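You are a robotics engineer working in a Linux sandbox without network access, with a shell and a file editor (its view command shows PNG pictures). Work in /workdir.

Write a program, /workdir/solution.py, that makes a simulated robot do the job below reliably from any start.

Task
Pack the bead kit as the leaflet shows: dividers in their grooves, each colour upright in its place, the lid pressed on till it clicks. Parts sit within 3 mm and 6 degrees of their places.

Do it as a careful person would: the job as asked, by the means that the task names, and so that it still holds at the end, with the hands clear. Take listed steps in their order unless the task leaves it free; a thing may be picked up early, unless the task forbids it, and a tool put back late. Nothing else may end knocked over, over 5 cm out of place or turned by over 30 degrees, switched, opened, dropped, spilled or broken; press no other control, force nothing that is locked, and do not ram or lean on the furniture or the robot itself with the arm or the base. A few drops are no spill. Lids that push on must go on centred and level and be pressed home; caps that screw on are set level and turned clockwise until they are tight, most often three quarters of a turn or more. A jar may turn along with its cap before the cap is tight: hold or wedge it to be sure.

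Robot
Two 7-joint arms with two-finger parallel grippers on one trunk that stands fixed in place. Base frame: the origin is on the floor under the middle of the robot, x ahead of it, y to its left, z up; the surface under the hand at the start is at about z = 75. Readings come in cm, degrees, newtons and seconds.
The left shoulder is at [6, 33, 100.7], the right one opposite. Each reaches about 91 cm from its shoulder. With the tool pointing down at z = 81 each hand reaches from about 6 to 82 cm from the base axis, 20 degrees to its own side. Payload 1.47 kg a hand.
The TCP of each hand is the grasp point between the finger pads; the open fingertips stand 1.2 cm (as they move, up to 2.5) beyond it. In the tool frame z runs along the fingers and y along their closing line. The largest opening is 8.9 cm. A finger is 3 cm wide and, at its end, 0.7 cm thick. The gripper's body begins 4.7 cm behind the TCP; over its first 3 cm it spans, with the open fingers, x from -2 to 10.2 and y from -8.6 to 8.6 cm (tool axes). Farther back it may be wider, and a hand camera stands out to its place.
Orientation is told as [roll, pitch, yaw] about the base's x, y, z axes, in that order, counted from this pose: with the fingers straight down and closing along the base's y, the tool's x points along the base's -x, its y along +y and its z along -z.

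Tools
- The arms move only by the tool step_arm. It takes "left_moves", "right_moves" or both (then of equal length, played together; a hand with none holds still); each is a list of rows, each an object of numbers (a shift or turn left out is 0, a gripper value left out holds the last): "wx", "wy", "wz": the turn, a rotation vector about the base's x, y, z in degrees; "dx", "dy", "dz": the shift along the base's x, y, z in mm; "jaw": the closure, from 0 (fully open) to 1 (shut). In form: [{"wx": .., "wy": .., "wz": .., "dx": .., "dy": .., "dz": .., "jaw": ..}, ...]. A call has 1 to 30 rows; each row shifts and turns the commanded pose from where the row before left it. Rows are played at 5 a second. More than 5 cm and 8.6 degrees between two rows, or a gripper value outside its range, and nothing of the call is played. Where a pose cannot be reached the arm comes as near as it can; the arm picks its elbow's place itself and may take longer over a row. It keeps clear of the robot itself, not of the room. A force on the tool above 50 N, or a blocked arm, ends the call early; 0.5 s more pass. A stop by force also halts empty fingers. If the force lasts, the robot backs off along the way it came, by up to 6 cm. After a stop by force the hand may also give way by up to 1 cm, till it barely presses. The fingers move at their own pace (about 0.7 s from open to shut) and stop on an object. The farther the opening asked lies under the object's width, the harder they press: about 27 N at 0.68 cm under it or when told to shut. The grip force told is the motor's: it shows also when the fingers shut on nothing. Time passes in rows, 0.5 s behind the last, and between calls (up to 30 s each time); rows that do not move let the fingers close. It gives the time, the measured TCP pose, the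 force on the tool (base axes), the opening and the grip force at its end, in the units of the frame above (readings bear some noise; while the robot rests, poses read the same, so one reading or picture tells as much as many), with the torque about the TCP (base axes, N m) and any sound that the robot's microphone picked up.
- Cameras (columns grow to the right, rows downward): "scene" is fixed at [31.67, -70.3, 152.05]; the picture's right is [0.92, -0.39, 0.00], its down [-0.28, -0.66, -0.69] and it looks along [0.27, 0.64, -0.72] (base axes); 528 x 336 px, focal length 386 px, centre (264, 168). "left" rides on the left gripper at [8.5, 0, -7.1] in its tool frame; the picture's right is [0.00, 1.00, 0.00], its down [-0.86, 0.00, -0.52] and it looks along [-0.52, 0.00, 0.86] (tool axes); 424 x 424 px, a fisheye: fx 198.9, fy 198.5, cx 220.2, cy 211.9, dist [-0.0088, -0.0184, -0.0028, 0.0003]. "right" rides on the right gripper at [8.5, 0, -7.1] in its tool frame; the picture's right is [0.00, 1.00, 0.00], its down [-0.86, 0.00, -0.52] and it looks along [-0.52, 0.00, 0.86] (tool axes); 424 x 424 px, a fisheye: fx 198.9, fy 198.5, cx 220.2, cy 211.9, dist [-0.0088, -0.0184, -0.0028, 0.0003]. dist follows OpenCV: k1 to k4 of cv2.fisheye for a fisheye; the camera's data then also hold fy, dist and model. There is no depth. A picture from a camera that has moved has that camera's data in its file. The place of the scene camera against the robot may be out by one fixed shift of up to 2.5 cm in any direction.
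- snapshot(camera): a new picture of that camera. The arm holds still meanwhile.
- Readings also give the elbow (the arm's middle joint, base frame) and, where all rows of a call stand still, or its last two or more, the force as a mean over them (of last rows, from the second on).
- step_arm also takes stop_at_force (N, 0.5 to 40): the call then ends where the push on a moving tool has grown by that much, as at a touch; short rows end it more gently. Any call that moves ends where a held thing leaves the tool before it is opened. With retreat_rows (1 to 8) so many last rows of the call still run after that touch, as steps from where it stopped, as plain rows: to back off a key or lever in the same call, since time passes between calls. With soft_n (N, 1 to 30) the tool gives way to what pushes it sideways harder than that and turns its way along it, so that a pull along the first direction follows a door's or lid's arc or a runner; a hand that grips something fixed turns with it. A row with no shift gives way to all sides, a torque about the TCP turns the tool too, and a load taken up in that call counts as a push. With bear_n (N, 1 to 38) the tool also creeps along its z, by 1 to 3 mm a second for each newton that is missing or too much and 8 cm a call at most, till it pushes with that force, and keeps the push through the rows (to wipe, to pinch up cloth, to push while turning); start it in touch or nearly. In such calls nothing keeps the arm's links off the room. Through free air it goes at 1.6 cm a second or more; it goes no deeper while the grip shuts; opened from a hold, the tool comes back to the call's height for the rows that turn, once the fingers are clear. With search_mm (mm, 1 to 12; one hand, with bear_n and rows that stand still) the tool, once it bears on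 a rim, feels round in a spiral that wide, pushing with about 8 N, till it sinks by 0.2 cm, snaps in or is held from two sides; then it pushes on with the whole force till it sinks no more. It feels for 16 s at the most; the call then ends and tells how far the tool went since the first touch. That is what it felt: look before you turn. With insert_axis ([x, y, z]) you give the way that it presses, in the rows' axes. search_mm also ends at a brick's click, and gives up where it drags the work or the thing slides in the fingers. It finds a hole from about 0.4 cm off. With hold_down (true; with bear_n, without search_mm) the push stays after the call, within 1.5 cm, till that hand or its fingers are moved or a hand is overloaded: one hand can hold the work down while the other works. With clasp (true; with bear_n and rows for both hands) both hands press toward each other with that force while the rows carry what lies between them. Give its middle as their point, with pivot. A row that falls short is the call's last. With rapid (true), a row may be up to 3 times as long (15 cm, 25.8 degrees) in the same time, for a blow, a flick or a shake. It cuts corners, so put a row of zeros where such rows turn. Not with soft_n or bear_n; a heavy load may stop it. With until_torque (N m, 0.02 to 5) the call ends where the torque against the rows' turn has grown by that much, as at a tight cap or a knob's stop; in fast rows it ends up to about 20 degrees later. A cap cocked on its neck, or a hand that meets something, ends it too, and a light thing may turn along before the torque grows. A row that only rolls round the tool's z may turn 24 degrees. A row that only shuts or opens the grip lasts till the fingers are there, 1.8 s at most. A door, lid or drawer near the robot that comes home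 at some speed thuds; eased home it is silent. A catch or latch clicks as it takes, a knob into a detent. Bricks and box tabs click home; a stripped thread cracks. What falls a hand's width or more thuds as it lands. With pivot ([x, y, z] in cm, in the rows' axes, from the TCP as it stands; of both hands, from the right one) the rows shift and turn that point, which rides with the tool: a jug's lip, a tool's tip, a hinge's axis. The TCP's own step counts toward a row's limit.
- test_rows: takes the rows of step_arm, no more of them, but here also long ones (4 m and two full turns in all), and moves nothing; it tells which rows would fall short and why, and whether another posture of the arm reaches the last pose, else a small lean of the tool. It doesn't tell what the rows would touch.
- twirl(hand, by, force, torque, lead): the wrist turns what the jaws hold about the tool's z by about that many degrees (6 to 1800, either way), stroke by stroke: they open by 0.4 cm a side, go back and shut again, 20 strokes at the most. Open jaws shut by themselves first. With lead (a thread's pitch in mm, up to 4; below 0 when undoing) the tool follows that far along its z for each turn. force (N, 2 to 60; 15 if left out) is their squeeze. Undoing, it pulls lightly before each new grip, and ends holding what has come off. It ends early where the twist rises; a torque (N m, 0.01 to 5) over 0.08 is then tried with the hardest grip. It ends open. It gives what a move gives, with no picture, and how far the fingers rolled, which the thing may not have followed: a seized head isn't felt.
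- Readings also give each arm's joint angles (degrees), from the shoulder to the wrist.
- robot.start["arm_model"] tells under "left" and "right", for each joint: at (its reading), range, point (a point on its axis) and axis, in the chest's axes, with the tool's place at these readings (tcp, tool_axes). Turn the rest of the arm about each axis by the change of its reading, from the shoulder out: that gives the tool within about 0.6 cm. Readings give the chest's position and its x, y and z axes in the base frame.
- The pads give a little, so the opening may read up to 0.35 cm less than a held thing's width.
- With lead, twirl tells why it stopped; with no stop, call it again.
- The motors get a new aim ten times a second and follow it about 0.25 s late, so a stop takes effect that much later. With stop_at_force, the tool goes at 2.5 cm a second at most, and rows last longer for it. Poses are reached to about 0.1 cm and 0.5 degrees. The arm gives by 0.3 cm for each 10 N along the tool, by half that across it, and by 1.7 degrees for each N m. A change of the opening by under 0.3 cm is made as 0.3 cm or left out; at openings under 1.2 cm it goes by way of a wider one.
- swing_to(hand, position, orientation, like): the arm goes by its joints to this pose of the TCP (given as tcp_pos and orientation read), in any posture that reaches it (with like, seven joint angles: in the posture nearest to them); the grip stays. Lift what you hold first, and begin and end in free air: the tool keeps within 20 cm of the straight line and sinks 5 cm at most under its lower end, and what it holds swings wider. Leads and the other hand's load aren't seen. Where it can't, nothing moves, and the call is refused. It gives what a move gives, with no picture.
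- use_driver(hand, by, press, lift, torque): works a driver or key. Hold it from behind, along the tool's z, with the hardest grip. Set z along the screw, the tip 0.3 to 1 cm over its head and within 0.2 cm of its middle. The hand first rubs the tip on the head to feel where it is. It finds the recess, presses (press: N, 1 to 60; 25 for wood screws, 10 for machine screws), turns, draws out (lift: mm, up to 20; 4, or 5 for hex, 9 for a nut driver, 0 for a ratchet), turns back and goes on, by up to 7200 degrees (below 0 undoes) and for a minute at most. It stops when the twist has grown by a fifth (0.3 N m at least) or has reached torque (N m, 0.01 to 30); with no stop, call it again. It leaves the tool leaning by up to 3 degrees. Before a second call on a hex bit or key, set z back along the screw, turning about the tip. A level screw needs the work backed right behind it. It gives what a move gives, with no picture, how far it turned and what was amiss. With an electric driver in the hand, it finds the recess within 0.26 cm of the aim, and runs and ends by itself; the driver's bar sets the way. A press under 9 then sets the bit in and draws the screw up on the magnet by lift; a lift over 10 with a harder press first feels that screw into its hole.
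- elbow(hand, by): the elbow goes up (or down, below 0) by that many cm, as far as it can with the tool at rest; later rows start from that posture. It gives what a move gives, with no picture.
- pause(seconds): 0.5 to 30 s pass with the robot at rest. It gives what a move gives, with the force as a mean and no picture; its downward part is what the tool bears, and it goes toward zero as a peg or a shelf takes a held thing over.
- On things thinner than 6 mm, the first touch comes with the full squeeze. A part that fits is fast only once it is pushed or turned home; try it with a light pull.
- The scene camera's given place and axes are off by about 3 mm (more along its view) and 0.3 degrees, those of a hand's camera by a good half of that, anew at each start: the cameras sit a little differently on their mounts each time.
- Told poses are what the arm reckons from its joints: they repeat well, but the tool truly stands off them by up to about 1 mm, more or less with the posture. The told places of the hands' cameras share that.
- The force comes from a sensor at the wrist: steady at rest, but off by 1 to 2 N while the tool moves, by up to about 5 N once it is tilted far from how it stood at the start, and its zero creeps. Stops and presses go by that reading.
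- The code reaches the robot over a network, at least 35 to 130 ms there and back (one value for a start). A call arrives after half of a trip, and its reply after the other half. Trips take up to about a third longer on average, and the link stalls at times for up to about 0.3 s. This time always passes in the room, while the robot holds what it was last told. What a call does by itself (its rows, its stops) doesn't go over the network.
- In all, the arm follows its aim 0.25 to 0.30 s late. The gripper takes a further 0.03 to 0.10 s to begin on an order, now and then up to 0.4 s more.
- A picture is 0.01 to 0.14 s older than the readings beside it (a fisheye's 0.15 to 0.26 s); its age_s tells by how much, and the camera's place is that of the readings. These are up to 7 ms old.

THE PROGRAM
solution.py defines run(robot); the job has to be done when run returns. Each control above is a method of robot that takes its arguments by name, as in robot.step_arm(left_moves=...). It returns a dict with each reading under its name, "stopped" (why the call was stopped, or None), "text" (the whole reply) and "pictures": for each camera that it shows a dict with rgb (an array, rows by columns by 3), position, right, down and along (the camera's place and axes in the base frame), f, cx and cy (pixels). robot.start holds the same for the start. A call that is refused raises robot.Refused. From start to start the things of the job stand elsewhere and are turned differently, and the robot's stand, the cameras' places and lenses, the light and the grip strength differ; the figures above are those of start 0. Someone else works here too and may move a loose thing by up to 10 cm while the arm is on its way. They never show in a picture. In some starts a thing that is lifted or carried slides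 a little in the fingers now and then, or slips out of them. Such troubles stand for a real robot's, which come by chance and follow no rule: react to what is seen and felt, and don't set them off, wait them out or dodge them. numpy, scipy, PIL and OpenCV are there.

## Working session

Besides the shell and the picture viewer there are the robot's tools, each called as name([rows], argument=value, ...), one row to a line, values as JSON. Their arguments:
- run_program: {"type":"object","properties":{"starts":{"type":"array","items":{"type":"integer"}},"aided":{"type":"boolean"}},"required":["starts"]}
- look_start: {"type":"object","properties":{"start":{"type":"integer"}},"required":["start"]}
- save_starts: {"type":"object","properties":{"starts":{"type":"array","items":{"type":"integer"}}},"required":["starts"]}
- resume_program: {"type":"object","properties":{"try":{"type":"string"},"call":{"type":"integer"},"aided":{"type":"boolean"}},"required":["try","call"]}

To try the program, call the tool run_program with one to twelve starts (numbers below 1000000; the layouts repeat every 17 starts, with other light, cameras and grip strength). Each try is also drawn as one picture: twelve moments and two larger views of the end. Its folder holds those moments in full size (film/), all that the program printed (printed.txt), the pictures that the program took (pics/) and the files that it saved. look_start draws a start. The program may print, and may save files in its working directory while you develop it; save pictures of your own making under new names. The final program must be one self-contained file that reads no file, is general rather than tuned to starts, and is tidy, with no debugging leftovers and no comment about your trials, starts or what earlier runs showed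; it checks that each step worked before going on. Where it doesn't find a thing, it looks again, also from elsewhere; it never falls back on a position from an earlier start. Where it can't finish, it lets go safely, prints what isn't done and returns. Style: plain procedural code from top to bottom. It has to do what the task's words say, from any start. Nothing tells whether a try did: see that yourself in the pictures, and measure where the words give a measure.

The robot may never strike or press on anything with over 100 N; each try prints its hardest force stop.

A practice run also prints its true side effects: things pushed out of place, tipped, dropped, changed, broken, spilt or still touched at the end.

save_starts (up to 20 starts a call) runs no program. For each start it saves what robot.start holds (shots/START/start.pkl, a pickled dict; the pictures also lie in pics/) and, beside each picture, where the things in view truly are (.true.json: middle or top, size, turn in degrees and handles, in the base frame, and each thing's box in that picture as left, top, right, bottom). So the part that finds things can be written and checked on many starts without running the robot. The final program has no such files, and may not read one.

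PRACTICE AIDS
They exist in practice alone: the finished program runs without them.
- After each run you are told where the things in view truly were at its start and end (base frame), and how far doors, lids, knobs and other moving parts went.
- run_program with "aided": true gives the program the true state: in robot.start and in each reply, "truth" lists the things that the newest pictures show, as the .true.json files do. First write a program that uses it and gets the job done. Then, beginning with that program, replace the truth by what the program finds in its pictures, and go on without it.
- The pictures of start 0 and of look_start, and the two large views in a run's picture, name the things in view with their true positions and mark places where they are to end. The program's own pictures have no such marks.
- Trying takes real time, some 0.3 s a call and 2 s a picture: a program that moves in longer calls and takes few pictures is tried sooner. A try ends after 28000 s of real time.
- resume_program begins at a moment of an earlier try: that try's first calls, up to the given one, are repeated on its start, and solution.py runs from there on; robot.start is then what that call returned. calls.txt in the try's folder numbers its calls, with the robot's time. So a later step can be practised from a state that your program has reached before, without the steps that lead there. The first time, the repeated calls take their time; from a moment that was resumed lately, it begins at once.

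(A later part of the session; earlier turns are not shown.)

```bash
cd /workdir; cat src/1_head.py src/2_vision.py
```

```text
"""Packs the bead kit: dividers, then packs and reels in the leaflet's order, then the lid.

Lengths are in cm and angles in degrees. A pose is [x, y, z, roll, pitch, yaw], and a flat pose
[x, y, z, yaw]. The kit frame has its origin in the middle of the box, its x across the box, away
from the robot, and its y along it.
"""
from contextlib import suppress
from itertools import product

import cv2
import numpy as np
from scipy.ndimage import gaussian_filter1d
from scipy.optimize import minimize
from scipy.spatial.transform import Rotation

# The leaflet: back row, then front row, each from left to right.
LEAFLET = ['red', 'orange', 'yellow', 'green', 'reel', 'reel', 'pink', 'purple', 'blue', 'teal']
# For each colour: the cap's hue, spread of hue and saturation, then the beads' hue, spread of hue
# and least saturation.
COLOURS = {'red': (-1, 11, 0.72, 3, 13, 0.15), 'orange': (25, 9, 0.77, 22, 11, 0.15),
           'yellow': (48, 11, 0.76, 47, 13, 0.15), 'green': (131, 22, 0.58, 125, 26, 0.1),
           'teal': (173, 18, 0.68, 170, 20, 0.1), 'blue': (222, 18, 0.68, 224, 20, 0.1),
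           'purple': (271, 22, 0.54, 274, 26, 0.1), 'pink': (-19, 11, 0.47, -12, 17, 0.12)}

# The kit and its work mat.
TABLE, MAT, FLOOR, HOLDER, RIM = 75.0, 76.2, 76.6, 77.1, 79.8
MAT_MIDDLE, MAT_HALF = -3.6, (15.6, 35.7)
BOX_HALF, WALL = (5.205, 12.555), 0.22
LID_HALF, LID_PLATE, LID_HANDLE = (5.55, 12.9), 1.42, 3.6
LONG, SHORT, DIVIDER_HEIGHT = 24.4, 9.7, 2.0
CELL = 4.9
RADIUS, HEIGHT, HUB = 1.6, 3.0, 0.4
# How a pack may rest: its tilt, the step of the search round it, and how far it is trusted.
TILTS = [(0, 360, 1.0), (28, 45, 0.97), (58, 45, 0.9), (90, 30, 1.0), (180, 360, 0.95)]

# The robot.
SHOULDER = {'left': np.array([6.0, 33.0]), 'right': np.array([6.0, -33.0])}
SIDE = {'left': 1, 'right': -1}
FULL_OPENING = 8.88
TIP, FINGER = 2.46, 0.85
WRIST, REACH, CROSSING = 27.0, 69.8, 18.0
TRAVEL = 86.0
MEETING, APART = np.array([50.0, 0.0, 96.0]), 5.2
UP = np.array([0.0, 0.0, 1.0])

state = {}


class Setback(Exception):
    """A step didn't work out; the hand lets go, looks again and has another try."""


# ---------------------------------------------------------------- geometry

def heading(yaw):
    return np.array([np.cos(np.radians(yaw)), np.sin(np.radians(yaw)), 0.0])


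def bearing(vector):
    return np.degrees(np.arctan2(vector[1], vector[0]))


def wrap(angle, period=360):
    return (angle + period / 2) % period - period / 2


def turned(vectors, yaw):
    return np.asarray(vectors, float) @ np.array([heading(yaw), heading(yaw + 90), UP])


def frame(angles):
    """The axes of a frame that is turned by [roll, pitch, yaw], as rows."""
    return Rotation.from_euler('xyz', angles, degrees=True).as_matrix().T


def tool_axes(angles):
    return frame(angles) * [[-1], [1], [-1]]


def grid(xs, ys, z):
    return np.stack(np.broadcast_arrays(xs[:, None], ys[None, :], z), -1)


def from_kit(points):
    return turned(points, state['box'][3]) + [*state['box'][:2], 0]


def to_kit(points):
    return turned(np.subtract(points, [*state['box'][:2], 0]), -state['box'][3])


def outside(places, pose, half):
    """How far places lie outside a rectangle at a flat pose; below zero within it."""
    beyond = abs(turned(places - pose[:3], -pose[3])[..., :2]) - half
    return np.linalg.norm(np.maximum(beyond, 0), axis=-1) + np.minimum(beyond.max(-1), 0)


def in_box(place, margin=0):
    return outside(place, state['box'], BOX_HALF) < margin


def off_mat(place):
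    return outside(to_kit(place), np.array([MAT_MIDDLE, 0, MAT, 0]), MAT_HALF)


def kit_area(margin, step, z):
    """An even grid of places over the mat and a margin round it."""
    xs, ys = [np.arange(-half - margin, half + margin, step) for half in MAT_HALF]
    return from_kit(grid(xs + MAT_MIDDLE, ys, z))


def descend(misfit, start, steps, limit):
    simplex = np.vstack([start, start + np.diag(steps)])
    options = {'initial_simplex': simplex, 'xatol': 0.01, 'fatol': 1e-3, 'maxfev': limit}
    return minimize(misfit, start, method='Nelder-Mead', options=options)


# ---------------------------------------------------------------- pictures

def project(pic, points):
    """The pixels of base-frame points in a hand camera's picture."""
    x, y, z = np.moveaxis((points - pic['position']) @ pic['axes'].T, -1, 0)
    radius = np.hypot(x, y) + 1e-9
    angle = np.minimum(np.arctan2(radius, z), 1.3)
    scale = angle * np.polyval([*pic['dist'][::-1], 1], angle ** 2) / radius
    return np.stack([pic['cx'] + pic['f'] * scale * x, pic['cy'] + pic['fy'] * scale * y], -1)


def sample(pic, image, points):
    """The image's values at a two-dimensional array of points; NaN where they aren't seen."""
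    pixels = project(pic, points).astype(np.float32)
    return cv2.remap(image, pixels, None, cv2.INTER_LINEAR, borderValue=(np.nan,) * 4)


def gripper_mask(pic, opening):
    """True where the picture shows the gripper or lies outside the lens's circle."""
    rows, columns = np.indices(pic['rgb'].shape[:2])
    mask = np.hypot(columns - pic['cx'], rows - pic['cy']) > 205
    mask = (mask | (rows > pic['cy'] + 96)).astype(np.uint8)
    tip = TIP - 1.26 * (opening / FULL_OPENING) ** 3.2
    finger = [(-0.1, 0.25), (0.9, 0.25), (1.5, -1.3), (-0.1, -4.2), (2.0, -4.2)]
    for side in (1, -1):
        corners = [(x, side * (opening / 2 + y), tip + z) for x in (-1.7, 1.7) for y, z in finger]
        pixels = project(pic, pic['tool'][:3] + np.array(corners) @ tool_axes(pic['tool'][3:]))
        cv2.fillConvexPoly(mask, cv2.convexHull(np.int32(np.round(pixels))), 1)
    return mask > 0


def covered(pic, middle, half, heights):
    """1 where the picture shows a rectangle of the kit frame at one of these heights, else 0."""
    mask = np.zeros(pic['value'].shape, np.float32)
    corners = np.array([(1, 1), (1, -1), (-1, -1), (-1, 1)]) * half + [middle, 0]
    border = np.linspace(corners, np.roll(corners, -1, 0), 40, axis=1).reshape(-1, 2)
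    for z in heights:
        pixels = project(pic, from_kit(np.c_[border, np.full(len(border), z)]))
        cv2.fillPoly(mask, [np.int32(np.round(pixels))], 1)
    return mask


def colour_cast(raw):
    """The colour that the mat's grey has in this camera, judged by the gripper's housing."""
    row, column = int(raw['cy']) + 150, int(raw['cx'])
    cast = raw['rgb'][row - 20:row + 20, column - 50:column + 50].mean((0, 1)) * [1.02, 1, 1.047]
    return np.float32(cast / cast.mean())


def prepare(raw, tool, opening, offset, cast):
    """Adds a picture's hue, saturation and brightness, all relative to the mat's dark grey."""
    pic = dict(raw, tool=tool, axes=np.array([raw['right'], raw['down'], raw['along']]))
    pic['position'] = np.array(raw['position']) + offset @ pic['axes']
    rgb = raw['rgb'] / cast
    hidden = gripper_mask(pic, opening)
    greys = np.where(hidden, np.float32(np.nan), rgb.mean(2))
    if 'box' in state:
        on_mat = sample(pic, greys, kit_area(0, 0.5, MAT))
        greys = on_mat if np.isfinite(on_mat).sum() > 200 else greys
    rgb /= np.nanpercentile(greys, 27) + 1
    hsv = cv2.cvtColor(rgb, cv2.COLOR_RGB2HSV)
    hsv[hidden] = np.nan
    pic['hue'], pic['saturation'], pic['value'] = cv2.split(hsv)
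    pic['white'] = pic['value'] * (1 - pic['saturation'])
    pic['dark'] = -rgb.mean(2)
    pic['rosy'] = pic['white'] + rgb @ np.float32([2, -4, 2])
    return pic


def ramp(values, low, high):
    return np.clip((values - low) / (high - low), 0, 1)


def hue_match(pic, hue, spread):
    return ramp(abs(wrap(pic['hue'] - hue)), spread + 3, spread - 3)


def box_pink(pic):
    return (ramp(abs(wrap(pic['hue'] + 15)), 50, 35) * ramp(pic['saturation'], 0.08, 0.14)
            * ramp(pic['value'], 1.2, 1.6))


# ---------------------------------------------------------------- box, lid and dividers

def find_rectangles(pics, maps, area, half, margin, yaws, count=1):
    """Where rectangles stand out most in maps of the pictures: a list of (contrast, flat pose).

    The area is an even grid of places; each place takes the mean of the maps that show it.
    """
    views = np.array([sample(pic, image, area) for pic, image in zip(pics, maps)])
    mean = np.float32(np.nansum(views, 0) / np.maximum(np.isfinite(views).sum(0), 1))
    step = area[1, 0] - area[0, 0]
    size = int((max(half) + margin) / np.linalg.norm(step)) + 1
    offsets = grid(*[np.arange(-size, size + 1) * np.linalg.norm(step)] * 2, 0)
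    scores = []
    for yaw in yaws:
        beyond = (abs(turned(offsets, bearing(step) - yaw)[..., :2]) - half).max(-1)
        inner, ring = beyond <= 0, (beyond > margin / 3) & (beyond <= margin)
        kernel = np.float32(inner / inner.sum() - ring / ring.sum())
        scores.append(cv2.filter2D(mean, -1, kernel, borderType=cv2.BORDER_CONSTANT))
    score, choice = np.max(scores, 0), np.argmax(scores, 0)
    found = []
    for _ in range(count):
        peak = np.unravel_index(score.argmax(), score.shape)
        yaw = yaws[choice[peak]]
        found.append((float(score[peak]), np.array([*area[peak], yaw])))
        beyond = abs(turned(area - area[peak], -yaw)[..., :2]) - half
        score[(beyond < np.maximum(half, margin)).all(-1)] = -1
    return found


def rectangle(half, spacing=0.4):
    """Points on a rectangle's outline and their outward normals."""
    points, normals = [], []
    for axis in (0, 1):
        span = max(half[1 - axis] - 0.6, 0.03)
        for along in np.linspace(-span, span, max(int(2 * span / spacing), 6)):
            for sign in (1, -1):
                normals.append(sign * np.eye(3)[axis])
                points.append(half[axis] * normals[-1] + along * np.eye(3)[1 - axis])
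    return np.array(points), np.array(normals)


def fit_outline(pic, image, outline, pose, reach, free=(0, 1, 3), overhang=0.3):
    """Refines a flat pose from the edges of a bright thing on a darker ground.

    Edges are sought within reach pixels; sides that face the camera by more than the overhang
    aren't used. Returns the pose and the share of the seen edge points that agree with it, for
    the worse of the two directions.
    """
    pose, free = np.array(pose, float), list(free)
    for width in (reach, reach, 4, 3):
        arms, normals = turned(outline[0], pose[3]), turned(outline[1], pose[3])
        points = pose[:3] + arms
        view = points - pic['position']
        pixels = project(pic, points + 0.1 * normals) - project(pic, points)
        density = np.maximum(10 * np.linalg.norm(pixels, axis=1), 1)
        steps = np.arange(-width - 2, width + 2.1, 0.125)
        across = steps[:, None] * (normals / density[:, None])[:, None]
        profile = sample(pic, image, points[:, None] + across)
        seen = np.isfinite(profile).all(1) & ((view * normals).sum(1) > -overhang)
        fall = -gaussian_filter1d(np.nan_to_num(profile), 6, order=1)[:, 16:-16]
        found = seen & (fall.max(1) > 0.01)
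        shift = steps[16:-16][fall.argmax(1)]
        rise = -(view * normals).sum(1) / view[:, 2]
        swing = np.radians((np.cross(UP, arms) * normals).sum(1))
        effect = np.c_[normals[:, :2], rise, swing][:, free] * density[:, None]
        weight = found * 1.0
        for scale in (6, 4, 2, 1, 0.7, 0.7, 0.7):
            matrix = (effect.T * weight) @ effect + 0.01 * np.eye(len(free))
            change = np.linalg.solve(matrix, (effect.T * weight) @ shift)
            miss = shift - effect @ change
            weight = found / (1 + (miss / scale) ** 2)
        pose[free] += change
    agree = found & (abs(miss) < 1.5)
    sides = [side for side in abs(outline[1][:, :2].T) > 0.5 if side.any()]
    return pose, min((agree & side).sum() / max((seen & side).sum(), 5) for side in sides)


def fit_box(pic, reach, free=(0, 1, 3)):
    return fit_outline(pic, pic['rosy'], rectangle(BOX_HALF), state['box'], reach, free)


def camera_offset(pic):
    """How far the camera truly is from its told place, along its own axes, or None.

    The picture shows the shut fingers over the box: the box's apparent size gives the height,
    and the fingertips give the rest.
    """
    box, quality = fit_box(pic, 14, free=(0, 1, 2, 3))
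    pic = dict(pic, position=pic['position'] + (RIM - box[2]) * UP)
    points, normals = [], []
    for side in (1, -1):
        for t in np.linspace(0, 1, 6):
            points += [(-1.37, side * (0.22 + 0.25 * t), 0), (-1.5, side * 0.62, 0.15 + 0.6 * t)]
            normals += [(-1, 0, 0), (0, side, 0)]
    told = np.r_[pic['tool'][:3] + TIP * tool_axes(pic['tool'][3:])[2], pic['tool'][5]]
    tips, match = fit_outline(pic, pic['dark'], np.array([points, normals]), told, 8, (0, 1), 99)
    offset = told[:3] - tips[:3] + (RIM - box[2]) * UP
    good = min(quality, match) > 0.6 and np.linalg.norm(offset) < 1.2
    return pic['axes'] @ offset if good else None


def thin_lines(pic):
    """Thin bright colourless lines, such as a divider's top edge."""
    white = np.nan_to_num(pic['white'])
    thin = white - cv2.morphologyEx(white, cv2.MORPH_OPEN, np.ones((6, 6), np.uint8))
    return cv2.dilate(ramp(thin, 0.4, 1.2), np.ones((3, 3))) * ramp(pic['saturation'], 0.2, 0.12)


def find_dividers(pics, length):
    """The dividers of this length that stand outside the box, the nearest to the box first."""
    yaws = state['box'][3] + (0 if length == LONG else 90) + np.arange(-4, 5, 2)
    found = find_rectangles(pics, [thin_lines(pic) for pic in pics],
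                            kit_area(1.5, 0.15, MAT + DIVIDER_HEIGHT), (0.3, length / 2), 1.4, yaws, 8)
    state['contrasts'] = found
    poses = [pose for contrast, pose in found if contrast > 0.33 and not in_box(pose[:3], 1.5)]
    return sorted(poses, key=lambda pose: np.linalg.norm(to_kit(pose[:3])[:2]))


def fit_divider_sides(pic, pose, length, free=(0, 1, 3)):
    """Refines a divider's pose from the two long sides of its top edge."""
    points, normals = rectangle((0.1, length / 2), 0.2)
    sides = normals[:, 1] == 0
    return fit_outline(pic, pic['white'], (points[sides], normals[sides]), pose, 4, free, 99)


def find_lid(pics):
    """The lid's pose, found by the pink handle on its grey plate, or None."""
    area = kit_area(6, 0.25, MAT + LID_HANDLE)
    handles = find_rectangles(pics, [box_pink(pic) for pic in pics], area, (0.6, 3.3), 1.6,
                              np.arange(-90, 90, 5), 10)
    plate = grid(*[np.linspace(1 - half, half - 1, 15) for half in LID_HALF], 0)
    state['contrasts'] = []
    for contrast, pose in handles:
        pose[2] = MAT + LID_PLATE
        points = pose[:3] + turned(plate, pose[3])
        shades = np.array([sample(pic, pic['white'], points) for pic in pics])
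        grey = ((shades > 1.15) & (shades < 2.1)).sum() / (np.isfinite(shades).sum() + 1)
        state['contrasts'].append((contrast, np.r_[pose[:3], 100*grey]))
        on_mat = abs(to_kit(pose[:3])[1]) < MAT_HALF[1] - LID_HALF[0]
        if contrast > 0.35 and grey > 0.7 and on_mat and not in_box(pose[:3], 2):
            return pose
    return None


# ---------------------------------------------------------------- stray dividers

def divider_white(pic):
    return cv2.GaussianBlur(ramp(pic['white'], 1.1, 3.0) * (1 - box_pink(pic)), (3, 3), 0.7)


def strip_contrast(pics, maps, pose, outline, gap):
    """By how much a strip at a pose is brighter than what lies a gap beyond its outline."""
    points, normals = outline
    inner = points - normals * min(gap, points[:, 1].max())
    places = pose[:3] + np.array([inner, points + gap * normals]) @ frame(pose[3:])
    steps = np.array([np.subtract(*sample(pic, image, places)) for pic, image in zip(pics, maps)])
    steps = np.nansum(steps, 0) / (np.isfinite(steps).sum(0) + 0.5)
    sides = [steps[normals[:, 1] == side].mean() for side in (1, -1, 0)]
    return 0.7 * np.mean(sides) + 0.3 * min(sides[:2])


def fit_stray(pics, pose, length):
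    """The divider near a pose: whether it lies, and the pose of its upper face or top edge."""
    maps, fits = [divider_white(pic) for pic in pics], []
    for lying, slope in product((False, True), (0, 175 / length, -175 / length)):
        outline = rectangle((length / 2, DIVIDER_HEIGHT / 2 + 0.05 if lying else 0.1), length / 16)
        scale = np.array([1, 1, 1, 30 if lying else 0.001, 100 / length, 100 / length])
        guess = np.r_[pose[:3], 0, slope, pose[-1]] / scale
        for gap in (0.7, 0.4, 0.2):
            fit = descend(lambda x: -strip_contrast(pics, maps, x * scale, outline, gap),
                          guess, [gap] * 6, 150)
            guess = fit.x
        fits.append({'contrast': -fit.fun, 'lying': lying, 'pose': guess * scale, 'length': length})
    return max(fits, key=lambda fit: fit['contrast'])


def among(pose, length, dividers):
    """Tells whether a top edge at this pose runs along one of these standing dividers."""
    line = pose[:3] + np.outer([-0.3, 0, 0.3], length * heading(pose[-1]))
    return any(outside(line, top, (0.7, size / 2)).min() < 0 and abs(wrap(pose[-1] - top[3] - 90, 180)) < 15
               and -1.5 < pose[2] - top[2] < (0.4 if size == length else 3) for top, size in dividers)


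def is_stray(fit, dividers, least):
    return fit['contrast'] > least and (fit['lying'] or not among(fit['pose'], fit['length'], dividers))


def find_strays(pics, length, dividers):
    """What may be a divider of this length on the mat, lid or box, other than these; best first."""
    maps = [np.maximum(divider_white(pic), thin_lines(pic))
            * covered(pic, MAT_MIDDLE + 1.5, np.subtract(MAT_HALF, [2.5, 1]), [MAT]) for pic in pics]
    peaks = [peak for z in (MAT + 0.4, MAT + 2.2, RIM - 0.4, RIM + 0.8) for peak in find_rectangles(
        pics, maps, kit_area(0, 0.25, z), (length / 2, 0.3), 1.4, np.arange(-90, 90, 7.5), 8)]
    fits = [fit_stray(pics, pose, length) for contrast, pose in peaks
            if contrast > 0.12 and not among(pose, length, dividers)]
    strays = []
    for fit in sorted(fits, key=lambda fit: -fit['contrast']):
        if is_stray(fit, dividers, 0.1) and all(
                np.linalg.norm(fit['pose'][:3] - other['pose'][:3]) > 3 for other in strays):
            strays.append(fit)
    return strays


def top_side(pics, stray):
    """1 if a lying divider's top edge is on the side of its pose's y, else -1, by its notches."""
    pose, short = stray['pose'], stray['length'] == SHORT
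    along = np.arange(-0.8, 0.81, 0.05) + (0 if short else CELL / 2)
    dips = []
    for side in (1, -1):
        places = pose[:3] + grid(along, side * np.array([0.35, 0.55, 0.75]), 0) @ frame(pose[3:])
        lines = [sample(pic, divider_white(pic), places).mean(1) for pic in pics]
        dips.append(np.nansum([np.median(line) - line.min() for line in lines]))
    return 1 if (dips[0] < dips[1]) == short else -1


# ---------------------------------------------------------------- packs and reels

def round_model(kind, spacing, grow=0.0):
    """Surface points of a pack or reel about its middle: places, normals times area, levels."""
    radius, top = RADIUS + grow, HEIGHT / 2 + grow
    taper = 0.0 if kind == 'reel' or grow else 0.14
    rings = []
    rows = round(2 * top / spacing)
    for z in (np.arange(rows) + 0.5) * 2 * top / rows - top:
        level = float(abs(z) < 1.25) if kind == 'reel' else 1.0 if z > 0.8 else 0.5
        slope = taper if z < 0.8 else 0.0
        rings.append((radius + slope * (z - 0.8), z, 1, -slope, 2 * top / rows, level))
    for end, size in ((1, radius), (-1, radius - 2.3 * taper)):
        rows = round(size / spacing)
        for r in (np.arange(rows) + 0.5) * size / rows:
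            level = float(r < HUB and end > 0) if kind == 'reel' else 1.0 if end > 0 else 0.5
            rings.append((r, end * top, 0, end, size / rows, level))
    points, patches, levels = [], [], []
    for r, z, outward, upward, width, level in rings:
        count = max(round(2 * np.pi * r / spacing / 1.5), 6)
        for angle in (np.arange(count) + len(points) * 0.618) * 360 / count:
            points.append(r * heading(angle) + z * UP)
            patches.append((outward * heading(angle) + upward * UP) * width * 2 * np.pi * r / count)
            levels.append(level)
    return np.array(points), np.array(patches), np.array(levels)


def hub_dots(pic):
    """Small bright spots with dark grey all round them, such as a reel's hub."""
    value = cv2.GaussianBlur(np.nan_to_num(pic['value'], nan=3), (3, 3), 0.6)
    grey = ramp(cv2.blur(np.nan_to_num(pic['saturation']), (7, 7)), 0.25, 0.15)
    dots = []
    for radius in (3, 4, 6, 9):
        ring = cv2.circle(np.zeros((2 * radius + 1,) * 2, np.uint8), (radius, radius), radius, 1)
        around = cv2.dilate(value, ring)
        dots.append(ramp(value - around, 0.1, 0.35) * ramp(around, 1.9, 1.6))
    return np.max(dots, 0) * grey


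def round_evidence(pic, kind, place):
    """Four maps: the level that the model predicts, its background, foreign colour, and hubs."""
    saturation = pic['saturation']
    if kind == 'reel':
        level, hubs = ramp(pic['value'] + 2 * np.minimum(saturation, 0.15), 1.2, 1.65), hub_dots(pic)
        table = [1 - covered(pic, MAT_MIDDLE, np.add(MAT_HALF, doubt), [MAT]) for doubt in (0.8, -0.5)]
        ground = np.clip(np.nan_to_num(level), *table)
        window = int(4.2 * pic['f'] / np.linalg.norm(place - pic['position']))
        wide = cv2.morphologyEx(np.nan_to_num(abs(level - ground), nan=1), cv2.MORPH_OPEN,
                                np.ones((window, window), np.uint8))
        ground += wide * (1 - 2 * ground)
        foreign = ramp(saturation * pic['value'], 0.3, 0.5)
        box, grey = covered(pic, 0, BOX_HALF, [RIM]) > 0, ramp(saturation, 0.17, 0.11)
        ground[box], foreign[box] = (level + grey)[box], 0.5 * (1 - grey[box])
    else:
        cap_hue, cap_spread, cap_saturation, hue, spread, low = COLOURS[kind]
        if kind == 'pink':
            low += 0.1 * covered(pic, 0, np.add(BOX_HALF, 0.2), np.linspace(MAT, RIM, 4))
        body = ramp(saturation, low, low + 0.12) * hue_match(pic, hue, spread)
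        cap = ramp(saturation / cap_saturation, 0.68, 0.9) * hue_match(pic, cap_hue, cap_spread)
        level = np.maximum(cap, (body + cap) / 2) * ramp(pic['value'], 0.3, 0.5)
        foreign = ramp(saturation, 0.45, 0.6) * (1 - hue_match(pic, cap_hue, cap_spread + 4))
        ground = hubs = np.zeros_like(level)
    return cv2.GaussianBlur(np.float32(np.dstack([level, ground, foreign, hubs])), (3, 3), 0.7)


def in_sight(points, views):
    """False for points behind the box's walls or in the gloom between its dividers."""
    height = points[..., 2]
    at_rim = points + views * (np.maximum(RIM - height, 0) / views[..., 2])[..., None]
    return np.where(in_box(points), in_box(at_rim) & (height > FLOOR + 1.7), ~in_box(at_rim))


def round_scores(pics, maps, model, centres, axes):
    """For each pose: the evidence that the model explains, and all evidence within its outline."""
    first = np.cross(axes, [0.31, 0.17, 0.93])
    first /= np.linalg.norm(first, axis=1, keepdims=True)
    frames = np.stack([first, np.cross(axes, first), axes], 1)
    points, patches = centres[:, None] + model[0] @ frames, model[1] @ frames
    explained = present = 0
    for pic, image in zip(pics, maps):
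        view = pic['position'] - points
        weight = 400 * np.maximum((patches * view).sum(-1), 0) / (view ** 2).sum(-1) ** 1.5
        if in_box(centres[0], 6):
            weight *= in_sight(points, view)
        level, ground, foreign, hubs = np.moveaxis(sample(pic, image, points), -1, 0)
        signal = (level - ground) ** 2
        bonus = 10 * hubs * model[2] * (model[1][:, 2] > 0)
        explained += np.nansum(weight * (signal - (level - model[2]) ** 2 - foreign + bonus), 1)
        present += np.nansum(weight * signal, 1)
    return explained, present


def axis_of(tilt, yaw):
    return np.sin(np.radians(tilt)) * heading(yaw) + np.cos(np.radians(tilt)) * UP


def fit_round(pics, kind, place, spacing=0.2):
    """The pose of the pack or reel near a place, with its quality: the share that it explains."""
    maps = [round_evidence(pic, kind, place) for pic in pics]
    coarse, model = round_model(kind, 0.4), round_model(kind, spacing)
    shifts = np.arange(-1.2, 1.3, 0.6)
    centres = place + np.concatenate([grid(shifts, shifts, z) for z in (-0.7, 0.5)]).reshape(-1, 3)

    def gain(centre, tilt, yaw):
        sunk = max((MAT if off_mat(centre) < -0.5 else TABLE) + HEIGHT / 2 - 0.2 - centre[2], 0)
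        astray = max(np.linalg.norm(centre - place) - 3, 0) + sunk
        explained = round_scores(pics, maps, model, centre[None], axis_of(tilt, yaw)[None])[0][0]
        return explained - 10 * astray

    fits = []
    for tilt, step, trust in TILTS:
        yaws = np.arange(0, 360, step)
        table = np.array([round_scores(pics, maps, coarse, centres,
                                       np.tile(axis_of(tilt, yaw), (len(centres), 1)))[0]
                          for yaw in yaws])
        turn, shift = np.unravel_index(table.argmax(), table.shape)
        fit = descend(lambda x: -gain(x[:3], tilt, 30 * x[3]), [*centres[shift], yaws[turn] / 30],
                      [0.4, 0.4, 0.6, 0.5], 30 / spacing)
        if tilt % 90 and abs(off_mat(fit.x[:3])) > 2.5:
            trust *= 0.85
        fits.append((-fit.fun * trust, tilt, fit.x[:3], 30 * fit.x[3]))
    state['fits'] = fits
    _, tilt, centre, yaw = max(fits, key=lambda fit: fit[0])
    levels = np.array([FLOOR] if in_box(centre) else [TABLE, MAT, MAT + LID_PLATE])
    levels += RADIUS if tilt == 90 else HEIGHT / 2
    z = levels[abs(levels - centre[2]).argmin()]
    if tilt % 90 == 0 and abs(z - centre[2]) < 0.9:
        fit = descend(lambda x: -gain(np.r_[x, z], tilt, yaw), centre[:2], [0.2, 0.2], 60)
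        centre = np.r_[fit.x, z]
    halo = round_model(kind, 0.4, 1.0)
    around = round_scores(pics, maps, halo, centre[None], axis_of(tilt, yaw)[None])[1][0]
    explained = gain(centre, tilt, yaw)
    return {'kind': kind, 'centre': centre, 'tilt': tilt, 'yaw': yaw, 'gain': explained,
            'quality': explained / (around + 0.3) * (1.4 if in_box(centre) else 1)}


def fit_top(pic, kind, centre):
    """The centre of an upright pack or reel from its cap's or hub's edge, and the fit's quality."""
    if kind == 'reel':
        radius, image, marks = HUB, pic['value'], hub_dots(pic)
    else:
        radius, image = RADIUS - 0.05, pic['value'] * pic['saturation']
        marks = ramp(round_evidence(pic, kind, centre)[..., 0], 0.6, 1) * image
    area = centre + grid(*[np.arange(-3.5, 3.55, 0.1)] * 2, HEIGHT / 2)
    [(contrast, top)] = find_rectangles([pic], [marks], area, (0.8 * radius,) * 2, radius / 2, [0])
    normals = np.array([heading(angle) for angle in range(0, 360, 10)])
    top, quality = fit_outline(pic, image, (radius * normals, normals), top, 6, (0, 1),
                               99 if kind == 'reel' else 1)
    return top[:3] - HEIGHT / 2 * UP, quality * (contrast > 0.1)


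def find_rounds(pics, kind):
    """The likely packs or reels of a kind in the pictures, on the table or on top of the box."""
    maps = [round_evidence(pic, kind, pic['position'] - 25 * UP) for pic in pics]
    blobs = [abs(image[..., 0] - image[..., 1]) - image[..., 2] for image in maps]
    over_box = from_kit(grid(np.arange(-9, 9, 0.4), np.arange(-16, 16, 0.4), RIM + 1.3))
    peaks = find_rectangles(pics, blobs, kit_area(13, 0.4, MAT + 1.5), (1.5, 1.5), 2.0, [0],
                            16 if kind == 'reel' else 4)
    peaks += find_rectangles(pics, blobs, over_box, (1.5, 1.5), 2.0, [0], 2)
    places = [pose[:3] for contrast, pose in peaks if contrast > 0.06]
    if kind == 'reel':
        peaks = find_rectangles(pics, [image[..., 3] for image in maps], kit_area(13, 0.25, MAT + 2.5),
                                (0.9, 0.9), 2.0, [0], 6)
        places += [pose[:3] - UP for contrast, pose in peaks if contrast > 0.01]
    return [fit_round(pics, kind, place, 0.4) for place in places]
```

```bash
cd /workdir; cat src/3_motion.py
```

```text
# ---------------------------------------------------------------- moving and looking

def call(control, **arguments):
    try:
        state['reading'] = getattr(state['robot'], control)(**arguments)
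    except state['robot'].Refused as refusal:
        raise Setback('the robot refused: %s' % refusal)
    return state['reading']['stopped']


def opening_of(hand):
    return state['reading'][hand + '_opening']


def pose_of(hand):
    """The measured [x, y, z, roll, pitch, yaw], with the yaw counted as the wrist is wound."""
    reading = state['reading']
    pose = np.r_[reading[hand + '_tcp_pos'], reading[hand + '_orientation']]
    wound = azimuth(hand, pose) + SIDE[hand] * (180 + reading[hand + '_joint angles'][6])
    pose[5] = wound + wrap(pose[5] - wound)
    return pose


def azimuth(hand, place):
    return bearing(place[:2] - SHOULDER[hand])


def wrist_yaw(hand, place, yaw, period=360):
    """The same yaw, give or take whole periods, within the wrist's range at this place."""
    beyond = (SIDE[hand] * (yaw - azimuth(hand, place)) + 20) % period - 20
    return azimuth(hand, place) + SIDE[hand] * beyond


def stretch(hand, place, yaw=0, pitch=0):
    """The level distance from the shoulder to the wrist."""
    wrist = place[:2] + WRIST * np.sin(np.radians(pitch)) * heading(yaw)[:2]
    return np.linalg.norm(wrist - SHOULDER[hand])


def strain(hand, place, yaw=0, pitch=0, margin=0):
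    """How far a place lies beyond the hand's reach, or within the other arm's room."""
    beyond = max(stretch(hand, place, yaw, pitch) - REACH, -SIDE[hand] * place[1] - CROSSING)
    return max(beyond + margin, 0)


def nearer_hand(place):
    return min(SIDE, key=lambda hand: stretch(hand, place))


def hand_for(*places):
    """The hand at work if it reaches all these places, else the one that reaches them best."""
    return min(SIDE, key=lambda hand: (max(strain(hand, place) for place in places),
                                       hand != state['busy']))


def tool_pose(tips, yaw, pitch=0):
    """The pose that puts the middle of the fingertips at a place."""
    return np.r_[tips - TIP * tool_axes([0, pitch, yaw])[2], 0, pitch, yaw]


def play(hand, goal, step, opening=None, rest=1, **options):
    """Sends the rows from the hand's aim to the goal. Returns why the call stopped, or None."""
    start = state['aim'][hand]
    way = goal - start
    count = int(np.ceil(max(np.linalg.norm(way[:3]) / step, np.linalg.norm(way[3:]) / 8, 1)))
    if count + rest > 30:
        return (play(hand, start + way / 2, step, opening, 0, **options)
                or play(hand, goal, step, None, rest, **options))
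    turns = Rotation.from_euler('xyz', np.linspace(start, goal, count + 1)[:, 3:], degrees=True)
    rows = [dict(zip(('dx', 'dy', 'dz', 'wx', 'wy', 'wz'), map(float, (*way[:3] * 10 / count, *turn))))
            for turn in (turns[1:] * turns[:-1].inv()).as_rotvec(degrees=True)]
    if opening is not None:
        rows[0]['jaw'] = float(np.clip(1 - opening / FULL_OPENING, 0, 1))
    stopped = call('step_arm', **{hand + '_moves': rows + [{'dx': 0}] * rest}, **options)
    state['aim'][hand] = pose_of(hand) if stopped else np.array(goal)
    if stopped and 'left the tool' in stopped:
        raise Setback('it slipped out of the fingers')
    return stopped


def move(hand, goal, step=3.0, opening=None, rest=1):
    """Goes to a pose through free air and checks that the hand got there."""
    for _ in range(3):
        if play(hand, goal, step, opening, rest):
            raise Setback('the arm met something')
        state['aim'][hand] = goal = np.array(goal)
        miss = pose_of(hand) - goal
        if np.linalg.norm(miss[:3]) < 0.35 and np.linalg.norm(miss[3:]) < 1.2:
            return
        state['aim'][hand] = goal + miss
        if abs(state['reading'][hand + '_joint angles'][0]) > 170:
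            straighten(hand)
    raise Setback('the pose is out of reach')


def raised(pose, by):
    return pose + [0, 0, by, 0, 0, 0]


def drawn_back(pose, by):
    return np.r_[pose[:3] - by * tool_axes(pose[3:])[2], pose[3:]]


def rise(hand, z, step=1.5):
    aim = state['aim'][hand]
    if aim[2] < z - 0.05:
        move(hand, raised(aim, z - aim[2]), step, rest=0)


def straighten(hand):
    """Swings a twisted arm back to elbow up, where it is clear of the wall and reaches best."""
    if abs(state['reading'][hand + '_joint angles'][2]) < 35:
        return
    pose = state['aim'][hand].copy()
    pose[1:3] = SIDE[hand] * max(SIDE[hand] * pose[1], 8), max(pose[2], TRAVEL + 6)
    play(hand, pose, 2.0, rest=0)
    way = SIDE[hand] * azimuth(hand, pose)
    wrist = np.clip(SIDE[hand] * pose[5] - way - 180, -170, 170)
    call('swing_to', hand=hand, position=pose[:3].tolist(), orientation=wrap(pose[3:]).tolist(),
         like=[-float(way), 15, 0, 110, 0, 55, float(wrist)])
    call('pause', seconds=0.5)
    state['aim'][hand] = pose_of(hand)


def travel(hand, goal, opening=None, step=3.0):
    """Goes up, across and down to a pose, once the other hand is out of the way."""
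    if state['busy'] not in (None, hand):
        park(state['busy'])
    state['busy'] = hand
    rise(hand, TRAVEL - 1)
    straighten(hand)
    above = raised(goal, max(TRAVEL - 1 - goal[2], 0))
    move(hand, above, step, opening, 1 if above[2] > goal[2] else 2)
    if above[2] > goal[2]:
        move(hand, goal, 1.5, rest=2)


def park(hand):
    rise(hand, TRAVEL + 2)
    straighten(hand)
    aim, place = state['aim'][hand], np.array([58, SIDE[hand] * 35, 94])
    if abs(aim[1]) > abs(place[1]):
        move(hand, np.r_[(aim[:3] + place) / 2, aim[3:]], rest=0)
    move(hand, np.r_[place, 0, 0, SIDE[hand] * 60], rest=0)
    state['busy'] = None


def line_up(hand, goal):
    """Comes down to a pose in short stages that take out what the arm is off sideways."""
    for height in (0.8, 0.4, 0.0):
        error = pose_of(hand) - state['aim'][hand]
        state['aim'][hand] += error * [1, 1, 0, 1, 1, 1]
        if play(hand, raised(goal, height), 1.0, stop_at_force=4):
            return


def lower(hand, z, force=3, step=0.3):
    """Goes straight down to a height, or to a touch. Tells whether it touched."""
    aim = state['aim'][hand]
    return play(hand, raised(aim, z - aim[2]), step, stop_at_force=force) is not None


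def wiggle(hand, goal, size):
    """Bears down lightly while sweeping about a pose: along the fingers, across them and round."""
    swing = size * np.array([0.5, 1, 0.5, 0, -0.5, -1, -0.5, 0])[:, None]
    ways = heading(goal[5]), heading(goal[5] + 90), UP / 2
    path = np.concatenate([swing * way for way in ways] + [np.zeros((4, 3))])
    steps = np.diff(path, axis=0, prepend=[(state['aim'][hand] - goal)[:3] * [1, 1, 0]]) * 10
    rows = [dict(zip(('dx', 'dy', 'wz'), map(float, step))) for step in steps]
    stopped = call('step_arm', **{hand + '_moves': rows}, bear_n=3)
    state['aim'][hand][:3] = [*goal[:2], pose_of(hand)[2]]
    if stopped:
        state['aim'][hand] = pose_of(hand)
        raise Setback('it is stuck')


def feel_in(hand, goal, clear, allowed, beyond=0.3):
    """Lowers a held part to a pose, wiggling it where it is held up. Tells whether it went in.

    The part is clear of everything at that far above the pose, and in when it stops within the
    allowed height of it.
    """
    line_up(hand, raised(goal, clear))
    for size in (0, 0.12, 0.2, 0.2, 0.3):
        if size:
            wiggle(hand, goal, size)
        lower(hand, goal[2] - beyond, 2 if size else 3)
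        if pose_of(hand)[2] <= goal[2] + allowed:
            return True
        state['aim'][hand][2] = pose_of(hand)[2]
    return False


def nudge(hand, top, way, yaw):
    """Slides a thing some way with the shut fingertips on its top. Returns that top's height."""
    travel(hand, tool_pose(top + 1.5 * UP, yaw), opening=0)
    if lower(hand, top[2] + TIP - 0.5, 2):
        play(hand, state['aim'][hand], 1, rest=2, bear_n=2.5)
        play(hand, state['aim'][hand] + np.r_[way[:2], np.zeros(4)], max(np.linalg.norm(way) / 26, 0.06),
             rest=3, bear_n=2.5)
    state['aim'][hand][2] = height = pose_of(hand)[2]
    rise(hand, TRAVEL - 1)
    return height - TIP


def set_opening(hand, opening):
    jaw = float(np.clip(1 - opening / FULL_OPENING, 0, 1))
    call('step_arm', **{hand + '_moves': [{'jaw': jaw}, {'dx': 0}]})
    return opening_of(hand)


def grip(hand, centre, least, most):
    """Shuts the fingers on a thing and notes where its centre is in the tool's frame."""
    if not least < set_opening(hand, 0) < most:
        raise Setback('the fingers missed it')
    pose = pose_of(hand)
    state['held'] = tool_axes(pose[3:]) @ (centre - pose[:3]) * [1, 0, 1]
    state['width'], state['source'] = opening_of(hand), pose


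def carrying_pose(hand, centre, yaw, pitch):
    """The pose that brings the held thing's centre to a place."""
    if opening_of(hand) < state['width'] / 2:
        raise Setback('it is no longer in the fingers')
    return np.r_[centre - state['held'] @ tool_axes([0, pitch, yaw]), 0, pitch, yaw]


def release(hand, opening):
    state['held'] = None
    set_opening(hand, opening)


def let_go(hand):
    """After a setback: puts back whatever the hand still holds, and lifts the hand clear."""
    with suppress(Setback):
        if state['held'] is not None and opening_of(hand) > state['width'] / 2:
            travel(hand, raised(state['source'], 3))
            feel_in(hand, state['source'], 1.5, 0.4, 1.5)
    state['held'] = None
    with suppress(Setback):
        if state['reading'][hand + '_grip_force'] > 5:
            set_opening(hand, opening_of(hand) + 0.8)
        aim = state['aim'][hand]
        play(hand, raised(aim, max(TRAVEL - aim[2], 0)), 1.5)


def look(hand):
    raw = state['robot'].snapshot(camera=hand)['pictures'][hand]
    tool = pose_of(hand)
    axes = tool_axes(tool[3:])
    mount = state['mount'].setdefault(hand, axes @ (raw['position'] - tool[:3]))
    tool[:3] = raw['position'] - mount @ axes
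    cast = state['cast'].setdefault(hand, colour_cast(raw))
    return prepare(raw, tool, opening_of(hand), state['offset'][hand], cast)


def view_pose(hand, x, y, z, turn=35):
    """A pose for looking down from a place of the kit frame, drawn into the arm's easy reach."""
    place = from_kit([x, y, z])
    way = azimuth(hand, place)
    place[:2] = SHOULDER[hand] + np.clip(stretch(hand, place), 38, 63) * heading(way)[:2]
    return np.r_[place, 0, 0, way + SIDE[hand] * turn]
```

```bash
cd /workdir; sed -n 1,330p src/4_job.py
```

```text
# ---------------------------------------------------------------- getting to know the scene

def locate_box(pics):
    """Takes the box's rough pose from where pink lies on dark. Tells whether it was found."""
    area = grid(np.arange(25, 95, 0.5), np.arange(-50, 50, 0.5), RIM - 1)
    maps = [np.maximum(box_pink(pic), 0.6 * ramp(pic['value'], 1.5, 1.9)) for pic in pics]
    [(contrast, pose)] = find_rectangles(pics, maps, area, BOX_HALF, 3, np.arange(-90, 90, 2.5))
    if contrast > 0.65:
        state['box'] = pose + [0, 0, 1, 0]
    return contrast > 0.65


def measure_box(pic, reach=8):
    """Updates the box's pose, which has some play in its holder."""
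    pose, quality = fit_box(pic, reach)
    if quality < 0.6:
        raise Setback('the box is not where it was')
    state['box'] = pose


def calibrate(hand):
    for attempt in range(4):
        tips = from_kit([-3, 1.5 * attempt * SIDE[hand], RIM + 4])
        travel(hand, tool_pose(tips, state['box'][3]), opening=0)
        call('pause', seconds=0.5)
        pic = look(hand)
        state['box'] = fit_box(pic, 16)[0]
        offset = camera_offset(pic)
        if offset is not None:
            state['offset'][hand] = offset
            return measure_box(look(hand), 16)
        locate_box([pic])
    raise Setback('the %s camera has no clear view of the box' % hand)


def survey(hand, shift=0):
    """Pictures of the hand's half of the mat from several places."""
    pics = []
    for x, y, turn in ((-4, 4, 35), (4, 20, 35), (-10, 20, 35), (-5, 35, 35), (6, 28, 170)):
        travel(hand, view_pose(hand, x + shift, SIDE[hand] * (y - abs(shift)), 93, turn), opening=0)
        pics.append(look(hand))
    state['views'][hand], state['taken'] = pics, []


def all_views():
    return [pic for pics in state['views'].values() for pic in pics]


def search(find):
    """What a finder finds in the survey pictures; if nothing, it surveys anew."""
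    found = find(all_views()) if state['views'] else None
    for shift in (0, 5, -5):
        if found is not None:
            break
        for hand in sorted(SIDE, key=lambda hand: hand != state['busy']):
            survey(hand, shift)
        found = find(all_views())
    if found is None:
        raise Setback('it is nowhere to be seen')
    return found


def get_ready():
    state['offset'] = {hand: np.zeros(3) for hand in SIDE}
    state.pop('box', None)
    pics = [look(hand) for hand in SIDE]
    for hand in SIDE:
        park(hand)
    for hand, x, y in (('left', 53, 4), ('right', 58, -12), ('left', 48, 20), ('right', 45, -20)):
        travel(hand, np.array([x, y, 100, 0, 0, 0.0]), opening=0)
        pics.append(look(hand))
        if locate_box(pics):
            break
    else:
        raise Setback('the box is nowhere to be seen')
    for hand in SIDE:
        calibrate(hand)
        survey(hand)
    state['racks'] = [(pose, length) for length in (LONG, SHORT)
                      for pose in find_dividers(all_views(), length)]


# ---------------------------------------------------------------- dividers

def plan_divider(centre, line, groove, groove_line):
    """The hand, yaw, pitch and grip offset with which both rack and groove are in reach."""
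    plans = []
    for hand in SIDE:
        yaw = wrist_yaw(hand, centre, line, 180)
        final = yaw + wrap(groove_line - yaw, 180)
        for pitch in (0, 10, -10, 15, -15, 20, -20, 25, -25):
            shift = 2.3 * np.sign(pitch)
            far = max(strain(hand, place + shift * heading(way), way, pitch, 0.5)
                      for place, way in ((centre, yaw), (groove, final)))
            plans.append((20 * far + abs(pitch) + stretch(hand, centre) / 100, hand, yaw, pitch, shift))
    return min(plans)[1:]


def pick_divider(pose, length, groove):
    """Looks at a standing divider from just above and grips it. Returns the hand."""
    hand, yaw, pitch, shift = plan_divider(pose[:3], pose[3] + 90, groove[:3], groove[3] + 90)
    for _ in range(3):
        travel(hand, tool_pose(pose[:3] + shift * heading(yaw) + 2.5 * UP, yaw, pitch), opening=1.8)
        pic, rough = look(hand), pose
        pose, quality = fit_outline(pic, pic['white'], rectangle((0.1, length / 2)), pose, 10)
        if quality < 0.6:
            raise Setback('the divider is not where it was')
        yaw += wrap(pose[3] + 90 - yaw, 180)
        if np.linalg.norm(pose[:2] - rough[:2]) < 0.5:
            break
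    depth = 0.97 - 1.5 * abs(np.sin(np.radians(pitch)))
    goal = tool_pose(pose[:3] + shift * heading(yaw) - depth * UP, yaw, pitch)
    line_up(hand, raised(goal, 1.5))
    lower(hand, goal[2], 4, 0.6)
    grip(hand, pose[:3], 0.1, 0.5)
    return hand


def length_of(index):
    """The long divider has index 0, and the short ones follow from left to right."""
    return SHORT if index else LONG


def groove_of(index):
    """The flat pose of a divider's top edge when it is home."""
    along, turn = (CELL * (2.5 - index), 90) if index else (0, 0)
    return np.r_[from_kit([0, along, FLOOR + DIVIDER_HEIGHT]), state['box'][3] + turn]


def insert_divider(hand, index):
    _, _, _, _, pitch, yaw = state['aim'][hand]
    yaw += wrap(groove_of(index)[3] + 90 - yaw, 180)
    hover = carrying_pose(hand, groove_of(index)[:3] + (RIM - FLOOR + 1.7) * UP, yaw, pitch)
    rise(hand, hover[2], 1.0)
    move(hand, hover, 2.0, rest=3)
    pic = look(hand)
    measure_box(pic)
    yaw += wrap(groove_of(index)[3] + 90 - yaw, 180)
    home = groove_of(index)[:3]
    if index:
        crossing, quality = fit_divider_sides(pic, np.r_[home, state['box'][3]], 7, (0,))
        home += np.clip(crossing[:3] - home, -0.2, 0.2) * 0.7 * (quality > 0.5)
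    else:
        home += 0.05 * heading(yaw)
    allowed = 1.5 if index and abs(pitch) < 5 else 0.5
    if not feel_in(hand, carrying_pose(hand, home, yaw, pitch), RIM - FLOOR + 0.4, allowed):
        raise Setback('the divider does not go into its grooves')
    release(hand, 1.5)


def look_down(hand, place):
    """A picture from above a place in the box, with the box's pose brought up to date."""
    travel(hand, np.r_[place[:2], TRAVEL, 0, 0, state['box'][3]], opening=5.5)
    pic = look(hand)
    measure_box(pic)
    return pic


def divider_is_home(index):
    """Looks whether a divider runs along its grooves, and feels whether both halves are down."""
    half = length_of(index) / 2
    hand = hand_for(*groove_of(index)[:3] + np.outer([half, -half], heading(groove_of(index)[3] + 90)))
    pic = look_down(hand, groove_of(index))
    groove = groove_of(index)
    pose, quality = fit_divider_sides(pic, groove, 2 * half)
    ends = pose[:3] + np.outer([half, -half], heading(pose[3] + 90))
    if quality < 0.5 or outside(ends, groove, (0.3, 2 * half)).max() > 0:
        return False
    for along in (half - 2.4, 2.4 - half):
        goal = tool_pose(groove[:3] + along * heading(groove[3] + 90),
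                         wrist_yaw(hand, groove, groove[3], 180))
        travel(hand, raised(goal, 2.5), opening=0)
        if not lower(hand, goal[2] - 0.6) or abs(pose_of(hand)[2] - goal[2]) > 0.3:
            return False
    return True


def look_at_stray(stray):
    """Fits a stray divider anew from close by. A lying one gets its top edge on its pose's y."""
    place, pics = stray['pose'][:3], []
    hand = nearer_hand(place)
    way = azimuth(hand, place)
    for ahead, aside, turn in ((3, -6, 35), (3, 6, 35), (0, 3, 125)):
        x, y, _ = to_kit(place + turned([ahead, SIDE[hand] * aside, 0], way))
        travel(hand, view_pose(hand, x, y, TRAVEL + 2, turn), opening=4.6)
        pics.append(look(hand))
    stray = fit_stray(pics, stray['pose'], stray['length'])
    pose = stray['pose']
    if stray['lying'] and top_side(pics, stray) < 0:
        pose[3:] = -pose[3], -pose[4], pose[5] + 180
    pose[2] = max(pose[2], MAT + (0.2 if stray['lying'] else DIVIDER_HEIGHT))
    pose[3:5] *= abs(pose[3:5]) > [12 if in_box(pose[:3]) else 90, 5]
    return stray


def finger_outline(opening, depth):
    """Points on the outsides of both fingers, from a place that lies this deep between them."""
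    return np.array([(x, side * (opening / 2 + y), z - depth) for x in (-1.5, 0, 1.5) for side in (1, -1)
                     for y, z in ((0, 0), (FINGER, 0), (1.45, 0.9), (1.9, 3))])


def plan_stray_grip(stray, dividers):
    """The hand, pose and opening for a stray divider, and whether that hold can stand it up.

    A standing one is taken by its faces. A lying one is taken by its edges, and best so that
    enough of it is left ahead for the other hand. None where the fingers have no room.
    """
    pose, lying, end = stray['pose'], stray['lying'], stray['length'] / 2 + 0.7
    opening, depth, leans = (2.8, -0.2, [0]) if lying else (1.5, 0.8, [0, 20, -20])
    fingers, plans = finger_outline(opening, depth), []
    for along, way, lean in product(np.linspace(-end, end, 33), (1, -1), leans):
        place, axes = pose[:3] + along * frame(pose[3:])[0], frame(pose[3:] + [lean, 0, 0])
        room = clearance(place + fingers @ axes, pose[:3], in_box(pose[:3]), dividers).min()
        handy = not lying or (way == 1 and along < stray['length'] / 2 + 0.4 - APART)
        for hand in SIDE if room > 0.05 else ():
            yaw = wrist_yaw(hand, place, pose[5] + 90 - 90 * way)
            goal = np.r_[place + (TIP - 0.97) * axes[2], way * (pose[3] + lean), way * pose[4], yaw]
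            cost = (abs(along + APART / 2 * lying) / 4 - place[2] - 4 * min(room, 0.4) + abs(lean) / 25
                    + 3 * strain(hand, place, yaw, goal[4]) + stretch(hand, place) / 50
                    + abs(SIDE[hand] * yaw - 35) / 300 - 3 * handy)
            plans.append((cost, hand, goal, opening, handy))
    return min(plans, key=lambda plan: plan[0])[1:] if plans else None


def drag_stray(stray, dividers):
    """Draws a stray divider with the fingertips to where it can be gripped, if a way is free."""
    pose, fingers = stray['pose'], finger_outline(0, -0.2) @ frame([0, 0, stray['pose'][5]])
    for size, turn in product((3, 6), (90, -90, 0, 180) if stray['lying'] else (90, -90)):
        way = heading(pose[5] + turn)
        path = pose[:3] + np.outer(np.linspace(0.5, size + 0.5, 7), way)
        free = clearance(path[:, None] + fingers, pose[:3], in_box(pose[:3]), dividers).min() > 0
        if free and plan_stray_grip(dict(stray, pose=pose + np.r_[size * way, 0, 0, 0]), dividers):
            hand = hand_for(*path)
            nudge(hand, path[0], size * way, wrist_yaw(hand, path[0], pose[5], 180))
            return


def grip_stray(stray, dividers):
    """Grips and lifts a stray divider. Returns the hand, and whether its hold can stand it up."""
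    plan = plan_stray_grip(stray, dividers)
    if plan is None:
        drag_stray(stray, dividers)
        raise Setback('the stray divider leaves no room for the fingers')
    hand, goal, opening, handy = plan
    travel(hand, raised(goal, 4), opening)
    line_up(hand, raised(goal, 1.8))
    if lower(hand, goal[2], 2) and stray['lying']:
        play(hand, state['aim'][hand], 1, rest=4, bear_n=3)
        state['aim'][hand][2] = pose_of(hand)[2]
    if stray['lying']:
        grip(hand, stray['pose'][:3] - 0.2 * UP, 1.7, 2.3)
    else:
        grip(hand, stray['pose'][:3], 0.1, 0.5)
    rise(hand, TRAVEL + 1, 1.0)
    return hand, handy


def hand_over(giver):
    """The other hand takes by its faces the divider that this one holds by its edges. Returns it."""
    taker = spare = next(hand for hand in SIDE if hand != giver)
    angles = {hand: [45, 0, 70 + 90 * SIDE[hand]] for hand in SIDE}
    along, across, normal = frame(angles[giver])
    offer = np.r_[MEETING - APART / 2 * along + state['held'][2] * normal, angles[giver]]
    travel(giver, np.r_[offer[:3], 0, 0, state['aim'][giver][5]])
    move(giver, offer, rest=2)
    top = offer[:3] + state['held'] @ tool_axes(angles[giver]) + DIVIDER_HEIGHT / 2 * across
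    goal = np.r_[MEETING + APART / 2 * along + TIP * across, angles[taker]]
    state['busy'] = taker
    try:
        travel(taker, drawn_back(goal, 7), opening=2.6)
        move(taker, goal, 1.0, rest=2)
        grip(taker, top, 0.1, 0.5)
        spare = giver
    finally:
        set_opening(spare, 3)
        move(spare, drawn_back(state['aim'][spare], 8), 1.5, rest=0)
        park(spare)
        state['busy'] = giver if spare == taker else taker
    move(taker, np.r_[goal[:3], 0, 0, goal[5]], rest=0)
    return taker


def set_on_lid(hand, stray):
    """Stands or lays the held divider on the lid's plate, and notes its new pose."""
    lid, (*place, _, _, line) = state['lid'], stray['pose']
    shift, turn = ([3.3, 0, 0], 90) if stray['length'] == LONG else ([0, 7.5, 0], 0)
    top = min((lid[:3] + side * turned(shift, lid[3]) for side in (1, -1)),
              key=lambda spot: np.linalg.norm(spot - place))
    top[2] += 0.3 if stray['lying'] else DIVIDER_HEIGHT
    yaw = wrist_yaw(hand, top, lid[3] + turn, 180)
    stray['pose'] = np.r_[top, 0, 0, yaw + 180 * round((line - state['source'][5]) / 180)]
    state['source'] = goal = carrying_pose(hand, top, yaw, 0)
    travel(hand, raised(goal, 4), step=2.0)
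    move(hand, raised(goal, 1.2), 1.5, rest=0)
    if stray['lying']:
        lower(hand, top[2] + TIP, 2)
    elif not lower(hand, goal[2] - 0.8, 2):
        raise Setback('there is nothing under the divider')
    release(hand, state['width'] + 1.5)
    rise(hand, TRAVEL)


def recover_divider(index):
    """Stands a divider that has gone astray on the lid. Returns its flat pose; None if none is."""
    search(find_lid)
    placed = [(groove_of(n), length_of(n)) for n in range(index)]
    known = placed + state['racks']
    looks = map(look_at_stray, find_strays(all_views(), length_of(index), known)[:3])
    stray = next((fit for fit in looks if is_stray(fit, known, 0.33)), None)
    if stray is None:
        return None
    note_rounds(all_views())
    state['views'].clear()
    for _ in range(2):
        hand, handy = grip_stray(stray, placed + state['racks'][index + 1:])
        if handy and stray['lying']:
            hand, stray['lying'] = hand_over(hand), False
        set_on_lid(hand, stray)
        if handy:
            return np.r_[stray['pose'][:3], stray['pose'][5] - 90]
    raise Setback('the stray divider will not stand up')


def put_divider(index):
    if state['stale'] and divider_is_home(index):
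        return
    length, pose = length_of(index), recover_divider(index) if state['stale'] else None
    if pose is None:
```

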